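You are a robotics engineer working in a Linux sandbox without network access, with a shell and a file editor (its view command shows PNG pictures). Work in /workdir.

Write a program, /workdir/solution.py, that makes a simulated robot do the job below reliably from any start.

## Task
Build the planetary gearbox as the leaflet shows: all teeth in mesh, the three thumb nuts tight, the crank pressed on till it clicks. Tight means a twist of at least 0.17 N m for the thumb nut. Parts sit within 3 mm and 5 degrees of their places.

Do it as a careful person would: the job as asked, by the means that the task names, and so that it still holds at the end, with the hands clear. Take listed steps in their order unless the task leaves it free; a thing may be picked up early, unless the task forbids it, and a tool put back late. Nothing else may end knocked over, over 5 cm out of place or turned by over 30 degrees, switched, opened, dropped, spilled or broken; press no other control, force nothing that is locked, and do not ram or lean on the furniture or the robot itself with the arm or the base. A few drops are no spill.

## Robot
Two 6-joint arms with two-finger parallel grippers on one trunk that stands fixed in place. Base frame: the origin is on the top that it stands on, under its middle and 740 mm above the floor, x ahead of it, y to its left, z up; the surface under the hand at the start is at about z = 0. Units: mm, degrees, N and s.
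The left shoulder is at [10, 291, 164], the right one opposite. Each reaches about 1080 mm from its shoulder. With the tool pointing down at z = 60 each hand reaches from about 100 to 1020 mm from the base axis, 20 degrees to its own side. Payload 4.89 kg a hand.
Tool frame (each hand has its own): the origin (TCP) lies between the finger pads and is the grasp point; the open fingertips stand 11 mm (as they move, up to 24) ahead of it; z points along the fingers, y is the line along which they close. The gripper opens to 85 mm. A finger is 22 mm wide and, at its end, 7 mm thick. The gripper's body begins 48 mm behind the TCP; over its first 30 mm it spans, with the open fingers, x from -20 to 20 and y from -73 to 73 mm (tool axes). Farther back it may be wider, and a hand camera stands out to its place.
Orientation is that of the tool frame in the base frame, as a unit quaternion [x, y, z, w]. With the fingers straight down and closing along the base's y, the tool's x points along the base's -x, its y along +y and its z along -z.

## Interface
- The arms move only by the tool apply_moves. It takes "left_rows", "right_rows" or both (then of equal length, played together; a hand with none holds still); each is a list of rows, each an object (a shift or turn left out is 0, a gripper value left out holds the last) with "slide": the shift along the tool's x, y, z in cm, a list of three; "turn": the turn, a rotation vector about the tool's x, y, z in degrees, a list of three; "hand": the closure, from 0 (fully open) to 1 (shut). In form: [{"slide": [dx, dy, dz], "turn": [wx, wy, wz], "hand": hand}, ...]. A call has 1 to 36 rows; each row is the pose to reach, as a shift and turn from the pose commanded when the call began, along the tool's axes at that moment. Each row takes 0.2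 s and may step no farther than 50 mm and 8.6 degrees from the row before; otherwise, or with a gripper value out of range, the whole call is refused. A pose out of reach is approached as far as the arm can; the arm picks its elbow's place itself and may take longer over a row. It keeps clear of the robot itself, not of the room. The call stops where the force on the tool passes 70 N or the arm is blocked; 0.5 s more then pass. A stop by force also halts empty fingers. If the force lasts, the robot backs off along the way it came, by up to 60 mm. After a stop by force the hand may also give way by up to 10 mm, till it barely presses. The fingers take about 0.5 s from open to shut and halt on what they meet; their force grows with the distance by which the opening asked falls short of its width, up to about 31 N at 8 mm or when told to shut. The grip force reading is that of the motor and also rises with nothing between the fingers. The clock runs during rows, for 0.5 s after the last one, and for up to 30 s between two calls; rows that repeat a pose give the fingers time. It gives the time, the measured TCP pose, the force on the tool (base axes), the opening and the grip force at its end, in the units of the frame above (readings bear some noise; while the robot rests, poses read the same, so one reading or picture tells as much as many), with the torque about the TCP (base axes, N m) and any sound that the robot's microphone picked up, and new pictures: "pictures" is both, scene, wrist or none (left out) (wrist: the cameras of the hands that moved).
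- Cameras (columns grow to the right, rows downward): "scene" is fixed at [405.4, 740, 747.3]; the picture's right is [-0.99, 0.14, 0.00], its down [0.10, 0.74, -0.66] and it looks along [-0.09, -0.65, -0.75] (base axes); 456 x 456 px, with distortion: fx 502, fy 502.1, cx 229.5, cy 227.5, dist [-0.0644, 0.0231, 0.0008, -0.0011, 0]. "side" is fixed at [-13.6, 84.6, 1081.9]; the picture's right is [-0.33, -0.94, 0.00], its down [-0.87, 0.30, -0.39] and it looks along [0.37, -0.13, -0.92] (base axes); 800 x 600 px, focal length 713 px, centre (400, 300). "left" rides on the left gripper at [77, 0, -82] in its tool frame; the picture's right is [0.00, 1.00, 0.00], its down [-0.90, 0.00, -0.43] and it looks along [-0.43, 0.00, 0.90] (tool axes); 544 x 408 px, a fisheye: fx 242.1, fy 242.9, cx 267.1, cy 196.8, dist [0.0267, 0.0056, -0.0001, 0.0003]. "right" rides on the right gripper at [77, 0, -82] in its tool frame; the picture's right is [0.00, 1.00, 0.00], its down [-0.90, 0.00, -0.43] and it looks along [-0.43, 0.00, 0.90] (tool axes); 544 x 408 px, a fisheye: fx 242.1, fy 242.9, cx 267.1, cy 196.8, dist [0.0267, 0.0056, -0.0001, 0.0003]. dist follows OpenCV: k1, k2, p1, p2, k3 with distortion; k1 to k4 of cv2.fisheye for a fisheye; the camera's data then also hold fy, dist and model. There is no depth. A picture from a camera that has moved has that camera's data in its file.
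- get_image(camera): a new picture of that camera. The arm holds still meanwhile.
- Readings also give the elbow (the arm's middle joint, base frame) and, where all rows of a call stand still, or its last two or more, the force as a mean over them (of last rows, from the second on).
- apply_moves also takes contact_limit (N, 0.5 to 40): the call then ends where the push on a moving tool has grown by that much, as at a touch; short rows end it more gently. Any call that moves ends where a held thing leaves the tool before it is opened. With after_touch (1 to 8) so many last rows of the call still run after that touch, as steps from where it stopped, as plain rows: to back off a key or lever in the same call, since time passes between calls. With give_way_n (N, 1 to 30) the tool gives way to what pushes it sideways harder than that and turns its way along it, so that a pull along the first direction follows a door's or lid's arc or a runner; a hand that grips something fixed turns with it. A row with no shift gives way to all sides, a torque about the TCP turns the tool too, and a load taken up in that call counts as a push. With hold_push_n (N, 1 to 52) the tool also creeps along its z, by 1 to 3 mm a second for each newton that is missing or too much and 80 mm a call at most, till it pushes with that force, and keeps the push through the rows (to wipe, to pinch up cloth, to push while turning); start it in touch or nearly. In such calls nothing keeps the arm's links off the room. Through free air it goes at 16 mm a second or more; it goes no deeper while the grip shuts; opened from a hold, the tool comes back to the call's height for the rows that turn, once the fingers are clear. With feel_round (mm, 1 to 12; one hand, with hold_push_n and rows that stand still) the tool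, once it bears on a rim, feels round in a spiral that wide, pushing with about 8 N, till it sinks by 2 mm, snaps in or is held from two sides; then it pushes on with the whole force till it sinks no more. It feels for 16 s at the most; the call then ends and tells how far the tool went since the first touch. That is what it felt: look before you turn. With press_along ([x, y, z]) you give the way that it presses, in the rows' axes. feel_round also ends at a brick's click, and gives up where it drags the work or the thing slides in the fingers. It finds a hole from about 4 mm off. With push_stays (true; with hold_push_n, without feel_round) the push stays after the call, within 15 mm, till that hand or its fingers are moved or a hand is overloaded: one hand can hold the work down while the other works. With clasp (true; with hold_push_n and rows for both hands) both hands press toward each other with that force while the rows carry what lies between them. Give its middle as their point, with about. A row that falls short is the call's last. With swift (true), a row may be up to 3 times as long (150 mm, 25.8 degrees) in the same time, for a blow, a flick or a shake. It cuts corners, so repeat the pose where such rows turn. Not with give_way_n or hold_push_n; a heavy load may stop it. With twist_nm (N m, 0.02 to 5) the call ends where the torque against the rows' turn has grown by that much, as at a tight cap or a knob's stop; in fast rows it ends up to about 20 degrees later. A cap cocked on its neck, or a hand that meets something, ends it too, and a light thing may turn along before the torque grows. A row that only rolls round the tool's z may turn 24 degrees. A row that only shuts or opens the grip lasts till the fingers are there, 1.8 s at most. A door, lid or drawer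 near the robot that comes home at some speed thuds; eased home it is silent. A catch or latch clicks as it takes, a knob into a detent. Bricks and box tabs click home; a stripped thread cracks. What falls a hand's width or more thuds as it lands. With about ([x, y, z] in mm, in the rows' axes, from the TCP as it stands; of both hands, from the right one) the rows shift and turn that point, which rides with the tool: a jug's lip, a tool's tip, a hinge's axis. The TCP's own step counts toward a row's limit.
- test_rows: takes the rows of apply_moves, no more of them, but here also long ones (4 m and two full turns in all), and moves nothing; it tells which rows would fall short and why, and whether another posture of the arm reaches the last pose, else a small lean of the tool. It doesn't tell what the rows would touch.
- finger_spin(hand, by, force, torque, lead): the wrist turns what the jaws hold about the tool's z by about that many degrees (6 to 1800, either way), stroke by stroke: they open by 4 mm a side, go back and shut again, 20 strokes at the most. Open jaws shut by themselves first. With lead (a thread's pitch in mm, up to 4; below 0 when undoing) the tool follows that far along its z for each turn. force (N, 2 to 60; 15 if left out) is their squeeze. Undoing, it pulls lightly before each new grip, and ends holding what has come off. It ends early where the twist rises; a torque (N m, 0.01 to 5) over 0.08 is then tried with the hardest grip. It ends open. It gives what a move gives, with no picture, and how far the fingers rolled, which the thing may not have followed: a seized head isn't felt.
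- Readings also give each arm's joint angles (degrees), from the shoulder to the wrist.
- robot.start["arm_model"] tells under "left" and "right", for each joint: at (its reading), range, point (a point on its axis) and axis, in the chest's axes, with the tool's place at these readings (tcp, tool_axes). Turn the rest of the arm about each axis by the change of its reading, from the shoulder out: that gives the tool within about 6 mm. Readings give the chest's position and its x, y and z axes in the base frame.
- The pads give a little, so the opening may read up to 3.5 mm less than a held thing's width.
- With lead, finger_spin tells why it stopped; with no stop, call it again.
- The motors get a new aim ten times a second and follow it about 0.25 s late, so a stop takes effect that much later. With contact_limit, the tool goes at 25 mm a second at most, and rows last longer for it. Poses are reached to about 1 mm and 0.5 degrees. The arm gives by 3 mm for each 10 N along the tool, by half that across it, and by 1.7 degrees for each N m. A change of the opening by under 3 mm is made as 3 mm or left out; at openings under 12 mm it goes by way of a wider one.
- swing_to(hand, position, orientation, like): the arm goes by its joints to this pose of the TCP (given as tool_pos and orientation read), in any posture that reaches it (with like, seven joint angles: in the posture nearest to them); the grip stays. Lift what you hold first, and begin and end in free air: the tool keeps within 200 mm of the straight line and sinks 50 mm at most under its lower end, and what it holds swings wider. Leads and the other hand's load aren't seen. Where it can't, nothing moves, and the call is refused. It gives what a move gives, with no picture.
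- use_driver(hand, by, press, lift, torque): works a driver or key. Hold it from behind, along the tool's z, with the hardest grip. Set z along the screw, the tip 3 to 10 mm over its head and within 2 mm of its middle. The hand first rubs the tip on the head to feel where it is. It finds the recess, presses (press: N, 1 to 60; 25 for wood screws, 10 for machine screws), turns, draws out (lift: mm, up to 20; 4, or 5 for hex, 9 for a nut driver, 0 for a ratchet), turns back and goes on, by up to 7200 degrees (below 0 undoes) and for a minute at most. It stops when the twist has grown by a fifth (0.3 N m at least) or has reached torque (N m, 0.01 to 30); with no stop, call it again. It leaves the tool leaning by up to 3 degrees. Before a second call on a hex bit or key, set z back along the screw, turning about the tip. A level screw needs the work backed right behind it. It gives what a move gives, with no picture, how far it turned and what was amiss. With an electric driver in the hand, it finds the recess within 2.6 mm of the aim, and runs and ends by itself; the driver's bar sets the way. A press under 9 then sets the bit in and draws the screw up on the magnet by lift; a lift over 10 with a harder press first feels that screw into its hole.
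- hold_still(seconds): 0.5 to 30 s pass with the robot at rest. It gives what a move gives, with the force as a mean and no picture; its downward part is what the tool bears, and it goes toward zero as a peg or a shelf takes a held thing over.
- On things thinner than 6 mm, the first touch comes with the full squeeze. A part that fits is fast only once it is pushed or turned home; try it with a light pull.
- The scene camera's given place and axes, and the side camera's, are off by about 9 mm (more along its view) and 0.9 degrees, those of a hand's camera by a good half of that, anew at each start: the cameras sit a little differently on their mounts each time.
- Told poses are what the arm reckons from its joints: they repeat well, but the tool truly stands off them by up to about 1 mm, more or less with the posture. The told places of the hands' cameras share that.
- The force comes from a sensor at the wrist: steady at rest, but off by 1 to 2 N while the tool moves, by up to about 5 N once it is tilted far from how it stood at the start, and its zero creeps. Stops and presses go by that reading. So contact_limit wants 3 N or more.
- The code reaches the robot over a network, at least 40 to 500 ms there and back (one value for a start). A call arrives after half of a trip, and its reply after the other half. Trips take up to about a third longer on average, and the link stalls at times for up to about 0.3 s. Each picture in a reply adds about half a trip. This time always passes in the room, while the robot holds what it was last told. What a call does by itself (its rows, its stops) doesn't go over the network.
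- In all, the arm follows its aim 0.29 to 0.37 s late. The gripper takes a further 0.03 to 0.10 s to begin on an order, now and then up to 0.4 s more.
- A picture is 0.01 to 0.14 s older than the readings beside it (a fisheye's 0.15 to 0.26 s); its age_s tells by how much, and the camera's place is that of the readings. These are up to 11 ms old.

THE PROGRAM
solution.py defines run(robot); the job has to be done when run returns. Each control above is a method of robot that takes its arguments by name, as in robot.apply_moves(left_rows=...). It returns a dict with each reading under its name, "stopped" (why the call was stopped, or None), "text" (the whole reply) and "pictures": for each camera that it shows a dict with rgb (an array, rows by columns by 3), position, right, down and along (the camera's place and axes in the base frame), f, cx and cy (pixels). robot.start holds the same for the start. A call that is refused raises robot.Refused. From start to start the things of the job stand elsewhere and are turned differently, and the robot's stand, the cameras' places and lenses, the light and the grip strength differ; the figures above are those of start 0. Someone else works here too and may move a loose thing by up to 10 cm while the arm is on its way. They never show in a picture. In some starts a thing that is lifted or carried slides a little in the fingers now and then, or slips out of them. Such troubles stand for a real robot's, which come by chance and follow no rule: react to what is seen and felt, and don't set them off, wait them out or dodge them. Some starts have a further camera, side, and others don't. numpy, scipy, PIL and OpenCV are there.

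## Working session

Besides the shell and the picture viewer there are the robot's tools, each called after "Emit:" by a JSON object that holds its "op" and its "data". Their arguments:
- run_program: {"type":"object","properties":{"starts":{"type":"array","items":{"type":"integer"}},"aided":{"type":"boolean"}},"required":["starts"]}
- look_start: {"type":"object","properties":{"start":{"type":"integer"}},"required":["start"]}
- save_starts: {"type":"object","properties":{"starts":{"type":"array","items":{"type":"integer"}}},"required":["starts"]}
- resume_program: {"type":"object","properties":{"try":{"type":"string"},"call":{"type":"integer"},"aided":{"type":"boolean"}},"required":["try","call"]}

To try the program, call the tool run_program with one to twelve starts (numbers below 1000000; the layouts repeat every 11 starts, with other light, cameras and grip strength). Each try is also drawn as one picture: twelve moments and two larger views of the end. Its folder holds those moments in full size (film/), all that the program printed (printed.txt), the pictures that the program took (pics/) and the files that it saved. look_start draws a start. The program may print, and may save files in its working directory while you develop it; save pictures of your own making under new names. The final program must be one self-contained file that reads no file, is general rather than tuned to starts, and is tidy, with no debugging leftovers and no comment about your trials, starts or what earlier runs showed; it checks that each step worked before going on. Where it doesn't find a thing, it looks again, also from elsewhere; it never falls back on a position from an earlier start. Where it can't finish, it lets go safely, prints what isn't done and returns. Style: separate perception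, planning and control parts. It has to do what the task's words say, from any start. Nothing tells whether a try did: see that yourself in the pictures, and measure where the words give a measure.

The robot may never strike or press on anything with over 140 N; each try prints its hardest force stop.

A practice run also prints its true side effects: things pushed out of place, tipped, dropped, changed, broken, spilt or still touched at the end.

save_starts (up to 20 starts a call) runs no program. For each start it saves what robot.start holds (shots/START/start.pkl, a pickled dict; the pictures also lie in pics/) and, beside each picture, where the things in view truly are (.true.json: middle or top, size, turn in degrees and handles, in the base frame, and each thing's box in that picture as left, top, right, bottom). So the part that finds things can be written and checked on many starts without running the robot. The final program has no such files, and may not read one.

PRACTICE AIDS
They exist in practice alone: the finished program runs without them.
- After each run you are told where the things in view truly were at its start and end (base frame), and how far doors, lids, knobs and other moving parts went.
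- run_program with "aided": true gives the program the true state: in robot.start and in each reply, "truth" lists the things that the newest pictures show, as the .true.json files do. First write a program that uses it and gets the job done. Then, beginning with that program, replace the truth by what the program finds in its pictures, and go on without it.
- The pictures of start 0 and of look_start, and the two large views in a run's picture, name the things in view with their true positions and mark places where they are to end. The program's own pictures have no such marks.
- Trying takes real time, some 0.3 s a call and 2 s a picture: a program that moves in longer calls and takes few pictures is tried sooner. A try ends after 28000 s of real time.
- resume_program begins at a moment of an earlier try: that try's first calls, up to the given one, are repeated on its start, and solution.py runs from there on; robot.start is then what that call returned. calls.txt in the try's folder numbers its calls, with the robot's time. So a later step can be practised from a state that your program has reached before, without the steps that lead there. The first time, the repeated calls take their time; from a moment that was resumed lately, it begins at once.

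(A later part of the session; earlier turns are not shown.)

```bash
cd /workdir && cat dev/src/f_*.py
```

```text
# ======================================================================================================
# The job
# ======================================================================================================

STEPS = (RING, CARRIER, PLANET, PLANET, PLANET, SUN, SPACER, SPACER, SPACER, BRIDGE, NUT, NUT, NUT, CRANK)
TRIES = 9                   # for each step
SURVEY_HEIGHT = 330.0       # with the fingertips over the leaflet's top
SURVEY_STOPS = ((520, 330), (540, 90), (280, 90), (300, 330), (360, 540))
CALIBRATION_VIEWS = ((0, 0, 260, 0), (60, 35, 200, 10), (120, -35, 200, 0),     # yaw, aim aside, distance, slant
                     (0, 0, 180, 15), (-60, -35, 200, 10), (-120, 35, 200, 0))
OVER_GEARBOX = 82.0         # height of a part's underside while the last pictures are taken
MESH_HEIGHT = 30.0          # where a gear's underside rests while its teeth stand on other teeth
CRANK_PUSHES = (32.0, 42.0)


@dataclass
class Fitting:
    """How a part goes down onto its seat."""
    entry: float            # height of its underside where it first meets the gearbox
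    rest: float             # and where it comes to rest
    slack: float = 2.0      # how much higher it may seem to be then
    turns: tuple = (0.0,)   # to be tried one after the other where it does not go down


GEAR_TURNS = (0.0, 5.0, -5.0, 10.0, -10.0, 15.0)
FITTINGS = {
    RING: Fitting(58.0, 10.0),
    CARRIER: Fitting(40.0, 10.0),
    PLANET: Fitting(38.0, 18.0, turns=GEAR_TURNS),
    SUN: Fitting(42.0, 18.0, turns=GEAR_TURNS),
    SPACER: Fitting(58.0, 30.0),
    BRIDGE: Fitting(69.0, 45.0),
    NUT: Fitting(58.0, 55.6, slack=1.0),
    CRANK: Fitting(70.0, 61.0, turns=(0.0, TOOTH_PITCH, -TOOTH_PITCH)),
}


@dataclass(eq=False)
class Load:
    """A part in a hand."""
    arm: Arm
    part: Thing             # as it would be put down on the table
    grip: Grip
    pose: np.ndarray        # in the tool's frame
    seen: np.ndarray        # the same as the camera makes it out, which is a little off

    @property
    def kind(self):
        return self.part.kind

    @property
    def points(self):
        return Thing(self.kind, self.pose).points

    @property
    def height(self):
        return (self.arm.tool @ self.pose)[2, 3]

    def tool_for(self, place):
        return place @ inverse(self.pose)


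class Job:
    def __init__(self, robot):
        self.arms = {hand: Arm(robot, hand) for hand in HANDS}
        self.scene = None
        self.calibrated = False
        self.load = None
        self.lost_at = None         # where to begin looking for a missing part
        self.setbacks = Counter()   # for each step

    # ---- Moving and looking --------------------------------------------------------------------------

    def other(self, arm):
        return next(other for other in self.arms.values() if other is not arm)

    @staticmethod
    def parking(arm):
        return tool_down((480.0, 520.0 * arm.chain.side, SURVEY_HEIGHT))

    @staticmethod
    def links(arm, tool):
        joints = arm.chain.joints(tool)
        return np.vstack([*arm.chain.balls(arm.joints if joints is None else joints), beads(tool, (0, 0, -30), (0, 0, -90), 85)])

    def room(self, arm, without=None, other_parked=False):
        other = self.other(arm)
        things = [thing for thing in self.scene.things() if thing is not without]
        return Room(arm.chain, things, self.scene.leaflet, self.links(other, self.parking(other) if other_parked else other.aim))

    def route(self, arm, goal, opening=None):
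        routes = self.room(arm).routes(arm.aim, goal, max(arm.opening, opening or 0.0), self.load)
        return next((path for path in itertools.islice(routes, 8) if arm.reaches(path)), None)

    def go(self, arm, goal, opening=None):
        """Takes the hand to the goal by a clear path."""
        path = self.route(arm, goal, opening)
        if path is None:
            raise Setback(f'the {arm.hand} arm has no clear path')
        arm.travel(path, opening)

    def park(self, arm):
        if np.linalg.norm((arm.aim - self.parking(arm))[:3, 3]) > 20.0:
            self.go(arm, self.parking(arm))

    def use(self, hand):
        """Parks the other arm and returns this one."""
        self.park(self.other(self.arms[hand]))
        return self.arms[hand]

    def look(self, arm):
        return arm.look(np.vstack([arm.chain.balls(arm.joints)[0], self.links(self.other(arm), self.other(arm).aim)]))

    def look_at(self, arm, point, yaw, distance, slant=5.0):
        viewpoints = self.room(arm).viewpoints(point, yaw, distance, arm.opening, self.load, slant)
        path = next(filter(None, (self.route(arm, tool) for tool in itertools.islice(viewpoints, 6))), None)
        if path is None:
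            raise Setback(f'the {arm.hand} camera has no view of the place')
        arm.travel(path)
        return self.look(arm)

    def arm_near(self, point):
        """The arm that is out already, unless the point lies well over on the other side."""
        out = max(self.arms.values(), key=lambda arm: flat_distance(arm.aim[:3, 3], self.parking(arm)[:3, 3]))
        return self.use((out if point[1] * out.chain.side > -150.0 else self.other(out)).hand)

    # ---- Taking stock --------------------------------------------------------------------------------

    def survey(self):
        """Pictures of the whole table, taken from above everything."""
        views = []
        for arm in self.arms.values():
            if self.scene is not None:
                self.park(arm)
            arm.rise_to(SURVEY_HEIGHT)
        for arm in self.arms.values():
            arm.travel(sweep(arm.chain, arm.aim, self.parking(arm)) or line(arm.aim, self.parking(arm)), 85.0)
        for arm in self.arms.values():
            for x, y in SURVEY_STOPS:
                arm.travel(sweep(arm.chain, arm.aim, tool_down((x, y * arm.chain.side, SURVEY_HEIGHT))))
                views.append(self.look(arm))
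            arm.travel(sweep(arm.chain, arm.aim, self.parking(arm)))
        return views

    def take_stock(self):
        """Finds the leaflet, the base and the parts, and calibrates both cameras on the base."""
        views = self.survey()
        self.scene = Scene(locate_leaflet(views).pose)
        found = self.scene.find(BASE, views)
        if not found:
            raise Setback('the base is nowhere to be seen')
        self.scene.base = upright(*found[0][0].place[:2])
        for hand in HANDS:
            arm = self.use(hand)
            close = [self.look_at(arm, self.scene.base[:3, 3] + aside * heading(yaw + 90.0), yaw, distance, slant)
                     for yaw, aside, distance, slant in CALIBRATION_VIEWS]
            align(arm.mount, close)
            plate = calibrate(arm.mount, close, self.scene.base)
            studs = locate_studs(plate.pose, close)
            note('calib', hand, arm.mount.told[:3, 3], arm.mount.offset, plate.support, arm.mount.correction[:3, 3], turn_of(arm.mount.correction), show(studs.pose), studs.support)
            if min(plate.support, studs.support) < 0.55:
                arm.mount.correction = np.eye(4)
                raise Setback(f'the {hand} camera could not be calibrated on the base')
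            self.scene.base = at_height(studs.pose, 0.0)
        self.scene.leaflet = leaflet_balls(locate_leaflet(views).pose)
        self.scene.update(views)
        self.calibrated = True

    def examine(self, part):
        """Makes out from two sides how a part lies that has been dropped or moved."""
        arm = self.arm_near(part.centre)
        views = [self.look_at(arm, part.centre, tool_yaw(arm.aim) + turn, 175.0, slant) for turn, slant in ((0, 5), (70, 28))]
        fit = locate(part.kind, part.centre, views, all_poses(part.kind), 25.0, self.scene.gearbox())
        note('examined', part.kind.name, show(fit.pose), round(fit.support, 2), fit.count)
        if fit.support > 0.45:
            part.pose = fit.pose
        else:
            self.scene.parts.remove(part)

    def search(self, kind):
        """Looks for missing parts of a kind: round where one was lost, then all over the table."""
        place = self.scene.base[:3, 3] if self.lost_at is None else self.lost_at * (1, 1, 0)
        for turn in (0.0, 120.0, None):
            if turn is None:
                views = self.survey()
            else:
                arm = self.arm_near(place)
                views = [self.look_at(arm, place, tool_yaw(arm.aim) + turn, 290.0)]
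            for part in self.scene.update(views):
                if part.kind is kind:
                    self.examine(part)
            if self.scene.missing(kind) <= 0:
                break
        self.lost_at = None

    def track_gearbox(self, arm, views):
        """Returns whether the views show the gearbox where it was; if they do not, looks for it from higher up."""
        if self.scene.track(views, self.load):
            return True
        self.scene.find_gearbox(self.look_at(arm, self.scene.base[:3, 3], tool_yaw(arm.aim), 280.0))
        return False

    # ---- Picking up and putting down -----------------------------------------------------------------

    def surroundings(self, part):
        """For each hand, what it has to keep clear of when it handles the part, and where it is now."""
        return ({hand: self.room(arm, part, True) for hand, arm in self.arms.items()},
                {hand: arm.aim for hand, arm in self.arms.items()})

    def plan(self, part):
        plan = plan_step(part, self.scene, *self.surroundings(part))
        if plan is None:
            raise Setback(f'there is no way to bring the {part.kind.name} to its seat')
        note('plan', part.kind.name, plan.hand, plan.mounts, 'part', show(part.pose), 'pick yaw', round(tool_yaw(part.pose @ plan.grip.tool)), 'tilt', round(180 - tilt_of(part.pose @ plan.grip.tool)), 'goal', show(plan.goal), 'tilt', round(180 - tilt_of(plan.goal @ plan.grip.tool)))
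        return plan

    def lose(self, part):
        self.lost_at = part.centre
        if part in self.scene.parts:
            self.scene.parts.remove(part)
        return Setback(f'the {part.kind.name} is not where it was')

    def inspect(self, part):
        """Looks at the part from above, turned as the hand will take it. Returns the plan and the view."""
        plan = self.plan(part)
        for _ in range(3):
            arm, yaw = self.use(plan.hand), tool_yaw(part.pose @ plan.grip.tool)
            view = self.look_at(arm, part.centre, yaw, 190.0 if part.kind in (RING, BRIDGE) else 165.0)
            ways = usual_poses(part.kind) if tilt_of(part.pose) < 10.0 or part.kind is CRANK else []
            fit = locate(part.kind, part.centre, [view], ways + ([part.pose] if tilt_of(part.pose) > 10.0 else []), 15.0,
                         self.scene.gearbox())
            note('top fit', show(fit.pose), round(fit.support, 2), fit.count)
            if fit.support < 0.5:
                raise self.lose(part)
            part.pose = fit.pose
            self.scene.update([view])
            plan = self.plan(part)
            if plan.hand == arm.hand and abs(wrap(tool_yaw(part.pose @ plan.grip.tool) - yaw)) < 35.0:
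                break
        return plan, view

    def pick(self, part):
        """Takes the part up. Returns the plan for it."""
        plan, view = self.inspect(part)
        arm, grip = self.use(plan.hand), plan.grip
        self.go(arm, shifted(part.pose @ grip.tool, HOVER * UP), grip.opening)
        close = self.look(arm)
        fit = refine([part.kind], part.pose, [view, close], (3, 3, 0.8, 0.01, 0.01, 3), self.scene.gearbox())
        still = refine([part.kind], fit.pose, [close], (0.5, 0.5, 0.3, 0.01, 0.01, 0.5), self.scene.gearbox(), (2,))
        note('both fit', show(fit.pose), round(fit.support, 2), fit.count, 'close', round(still.support, 2), still.count)
        if min(fit.support, still.support) < 0.4:
            raise self.lose(part)
        part.pose = at_height(fit.pose, 0.0) if tilt_of(fit.pose) < 10.0 else fit.pose
        tool = part.pose @ grip.tool
        arm.feel(tool, 6.0, 4.0)
        if arm.tool[2, 3] > tool[2, 3] + 2.0:
            raise self.lose(part)
        arm.shut()
        view = self.look(arm)
        in_tool = inverse(view.tool) @ part.pose
        in_tool = shifted(in_tool, (0.0, -(in_tool @ grip.tool)[1, 3], 0.0))     # the fingers have centred it
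        seen = locate_in_hand(part.kind, in_tool, view, self.scene.gearbox())
        note('gripped', arm.opening, grip.width, 'seen', (seen.pose - in_tool)[:3, 3], turn_of(seen.pose @ inverse(in_tool)), round(seen.support, 2), seen.count, 'apart', round(seen_apart(part.kind, in_tool, seen.pose, view), 2))
        if not arm.holds(grip.width) or (plan.mounts and seen_apart(part.kind, in_tool, seen.pose, view) > 1.0 + self.tolerance):
            arm.set_opening(grip.opening)
            raise Setback(f'the {part.kind.name} does not sit in the fingers as it should')
        self.scene.parts.remove(part)
        self.load = Load(arm, part if plan.mounts else Thing(part.kind, plan.goal), grip, in_tool, seen.pose)
        arm.rise_to(tool[2, 3] + HOVER)
        return plan

    def check_load(self, view):
        """Makes sure that the part still sits in the fingers as it did."""
        load = self.load
        fit = locate_in_hand(load.kind, load.seen, view, self.scene.gearbox())
        apart = seen_apart(load.kind, load.seen, fit.pose, view)
        note('in hand', (fit.pose - load.seen)[:3, 3], turn_of(fit.pose @ inverse(load.seen)), round(fit.support, 2), fit.count, 'apart', round(apart, 2))
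        if not load.arm.holds(load.grip.width) or (fit.support > 0.55 and apart > self.tolerance):
            raise Setback(f'the {load.kind.name} has slid in the fingers')

    def put_down(self):
        """Sets the held part on the table by touch."""
        load, arm = self.load, self.load.arm
        tool = load.tool_for(load.part.pose)
        self.go(arm, shifted(tool, HOVER * UP))
        if arm.feel(shifted(tool, 6.0 * UP), 5.0, 4.0):
            arm.feel(shifted(tool, -6.0 * UP), 3.0, 0.8)
        self.release(load.grip.opening, load.part)

    def release(self, opening, part):
        arm = self.load.arm
        arm.set_opening(opening)
        self.scene.parts.append(part)
        self.load = None
        arm.rise_to(max(arm.aim[2, 3] + HOVER, 110.0))

    def fetch(self, kind):
        """Takes up a part of this kind in a grip that is fit for mounting it. Returns the plan."""
        for _ in range(5):
            if self.lost_at is not None or not self.scene.loose(kind):
                self.search(kind)
            if not self.scene.loose(kind):
                raise Setback(f'no {kind.name} is to be seen')
            plan = self.pick(min(self.scene.loose(kind), key=lambda part: flat_distance(part.centre, self.scene.base[:3, 3])))
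            if plan.mounts:
                return plan
            self.put_down()
        raise Setback(f'the {kind.name} cannot be brought into a pose for mounting')

    # ---- Mounting ------------------------------------------------------------------------------------

    def line_up(self, plan):
        """Brings the part over its seat. Returns the seat."""
        load, arm = self.load, self.load.arm

        def seat():
            return min(seats(load.kind, self.scene), key=lambda seat: abs(wrap(yaw_of(seat) - yaw_of(plan.goal))))

        for _ in range(3):
            sight = at_height(seat(), max(20.0, plan.goal[2, 3]))[:3, 3]
            views = [self.look_at(arm, sight, tool_yaw(load.tool_for(seat())), 165.0)]
            self.check_load(views[0])
            if self.track_gearbox(arm, views):
                self.go(arm, load.tool_for(at_height(seat(), OVER_GEARBOX)))
                views.append(self.look(arm))
                self.check_load(views[1])
                if self.track_gearbox(arm, views):
                    return seat()
        raise Setback('the gearbox cannot be made out')

    def lower(self, seat):
        """Lets the part down by touch. Returns the pose in which it sits."""
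        load, arm, fitting = self.load, self.load.arm, FITTINGS[self.load.kind]

        def sinks(slack):
            arm.feel(shifted(arm.aim, (fitting.rest - 3.0 - load.height) * UP), 5.0, 1.0)
            note('stopped at', round(load.height, 2), (arm.tool @ load.pose - seat)[:2, 3])
            return load.height < fitting.rest + slack

        def on_teeth():
            return load.kind in (PLANET, SUN) and abs(load.height - MESH_HEIGHT) < 2.5

        place = at_height(seat, fitting.entry + 3.0)
        for turn in fitting.turns:
            turned = upright(*place[:3, 3], yaw_of(seat) + turn)
            arm.feel(load.tool_for(turned), 5.0, 4.0)
            if sinks(fitting.slack) or (not on_teeth() and sinks(4.5 if arm.feel_round() else fitting.slack)):
                return at_height(turned, fitting.rest if load.kind in (NUT, CRANK) else seat[2, 3])
            if not on_teeth() and load.kind is not CRANK:
                break
            arm.rise_to(arm.tool[2, 3] + 3.0)
            place = arm.aim @ load.pose if load.kind is not CRANK else place
        raise Setback(f'the {load.kind.name} does not go down onto its seat')

    def confirm(self, arm, part):
        """Checks from above that a mounted part is in its place. Returns how the picture shows it."""
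        view = self.look(arm)
        if not self.track_gearbox(arm, [view]):
            raise Setback('the gearbox is not where it was')
        others = [thing for thing in self.scene.gearbox() if thing is not part]
        fit = refine([part.kind], part.pose, [view], (1.0, 1.0, 3, 0.01, 0.01, 4), others)
        note('seated', part.kind.name, (fit.pose - part.pose)[:3, 3], round(wrap(yaw_of(fit.pose) - yaw_of(part.pose)), 1), round(fit.support, 2), fit.count)
        if fit.support < 0.3 or fit.pose[2, 3] > FITTINGS[part.kind].rest + 4.5:
            raise self.lose(part)
        return levelled(fit.pose, max(fit.pose[2, 3], SEAT_HEIGHTS[part.kind]))

    def mount(self, kind):
        """Puts one more part of this kind into the gearbox."""
        if kind is CRANK:
            self.find_square()
        plan = self.fetch(kind)
        arm = self.load.arm
        part = Thing(kind, self.lower(self.line_up(plan)), mounted=True)
        if kind is NUT:
            arm.spin(360.0)
        self.release(max(arm.opening, plan.grip.width + 7.0), part)
        self.confirm(arm, part)

    def find_square(self):
        """Finds how the square end of the sun's shaft is turned."""
        sun = self.scene.mounted(SUN)[0]
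        end = transform(sun.pose, (SQUARE_FOOT + 5.0) * UP)
        arm = self.arm_near(end)
        views = [self.look_at(arm, end, yaw, 130.0, 29.0) for yaw in (-45.0, 45.0)]
        if not self.track_gearbox(arm, views):
            raise Setback('the gearbox is not where it was')
        sun.pose = locate_square(sun.pose, views, self.scene.mounted(BRIDGE))

    # ---- Making fast ---------------------------------------------------------------------------------

    def hover_over(self, part):
        """Brings an empty hand over a mounted part and sees where that is. Returns the arm and the grip."""
        rooms, tools = self.surroundings(part)
        plan = plan_mounting(part.pose, seatings(part.kind, [part.pose], rooms), rooms, tools)
        if plan is None:
            raise Setback(f'no hand can get at the {part.kind.name}')
        arm = self.use(plan.hand)
        self.go(arm, shifted(part.pose @ plan.grip.tool, HOVER * UP), plan.grip.opening)
        part.pose = self.confirm(arm, part)
        return arm, plan.grip

    def tighten(self, nut):
        """Runs a nut down till a further stroke does not move it and it is seen to sit on the bridge."""
        rolled, tight = 0.0, False
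        for _ in range(6):
            arm, grip = self.hover_over(nut)
            if tight and rolled < 8.0 and nut.pose[2, 3] < SEAT_HEIGHTS[NUT] + 2.0:
                nut.fast = True
                return
            if not arm.feel(nut.pose @ grip.tool, 6.0, 4.0):
                raise Setback('the fingers do not get round the thumb nut')
            rolled, tight = arm.spin(30.0 if tight else 1080.0)
            arm.set_opening(grip.opening)
            arm.rise_to(arm.aim[2, 3] + HOVER)
        raise Setback('the thumb nut does not get tight')

    def press_home(self, crank):
        """Presses on the crank's hub with the shut fingers till it clicks."""
        arm, grip = self.hover_over(crank)
        arm.shut()
        top = at_height(crank.pose @ grip.tool, crank.pose[2, 3] + CRANK_HUB + fingertip_reach(0.0))
        arm.feel(shifted(top, 5.0 * UP), 5.0, 4.0)
        arm.feel(shifted(top, -4.0 * UP), 4.0, 1.5)
        clicked = any(arm.push(force) for force in CRANK_PUSHES)
        arm.rise_to(arm.aim[2, 3] + HOVER)
        if not clicked:
            raise Setback('the crank has not clicked')
        crank.fast = True
        self.confirm(arm, crank)

    # ---- The whole job -------------------------------------------------------------------------------

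    @property
    def progress(self):
        """How many parts are mounted, and how many of them are fast."""
        mounted = self.scene.mounted() if self.calibrated else []
        return len(mounted), sum(part.fast for part in mounted)

    @property
    def tolerance(self):
        """How far a held part may seem to have moved; more each time that this has been a reason to start again."""
        return 1.0 + 0.3 * self.setbacks[self.progress]

    def unfastened(self):
        return [part for part in self.scene.mounted() if part.kind in (NUT, CRANK) and not part.fast]

    def advance(self):
        """Takes the next step. Returns whether there was one left."""
        if not self.calibrated:
            self.take_stock()
        elif self.unfastened():
            part = self.unfastened()[0]
            (self.tighten if part.kind is NUT else self.press_home)(part)
        elif self.progress[0] < len(STEPS):
            self.mount(STEPS[self.progress[0]])
        else:
            for arm in self.arms.values():
                self.park(arm)
            return False
        return True

    def recover(self):
        """Brings the hands up and empties them."""
        load = self.load
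        if load is not None and not load.arm.holds(load.grip.width):
            self.lost_at, self.load = transform(load.arm.tool, load.points.mean(0)), None
            load.arm.set_opening(load.grip.width + 7.0)
        if self.load is not None:
            load.arm.rise_to(load.arm.tool[2, 3] + OVER_GEARBOX - load.height)
            self.put_down()
        for arm in self.arms.values():
            arm.rise_to(120.0)

    def build(self):
        """Takes step after step, and each again after a setback. Returns whether the gearbox is finished."""
        unsettled = False
        while self.setbacks[self.progress] < TRIES:
            try:
                if unsettled:
                    self.recover()
                unsettled = False
                note('=====', self.progress, STEPS[min(self.progress[0], 13)].name, checkpoint(self))
                if not self.advance():
                    return True
            except Setback as setback:
                print(f'Setback: {setback}.')
                note('SETBACK', setback, checkpoint(self))
                self.setbacks[self.progress] += 1
                unsettled = True
        return False

    def give_up(self):
        """Lets go of what is held, gets the hands clear and tells what is left to do."""
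        for action in (self.recover, self.let_go, *(partial(self.park, arm) for arm in self.arms.values() if self.scene)):
            with suppress(Setback):
                action()
        left = [f'mount a {kind.name}' for kind in STEPS[self.progress[0]:]]
        left += [f'make a {part.kind.name} fast' for part in self.unfastened()] if self.calibrated else []
        print('Not done:', ', '.join(left) or 'get the hands clear')

    def let_go(self):
        """Sets a held part down right where it is."""
        if self.load is not None:
            arm = self.load.arm
            arm.feel(shifted(arm.aim, -(self.load.height + 5.0) * UP), 4.0, 3.0)
            self.release(self.load.grip.opening, Thing(self.load.kind, arm.tool @ self.load.pose))


def run(robot):
    job = Job(robot)
    if job.build():
        print('The gearbox is built.')
    else:
        job.give_up()
```

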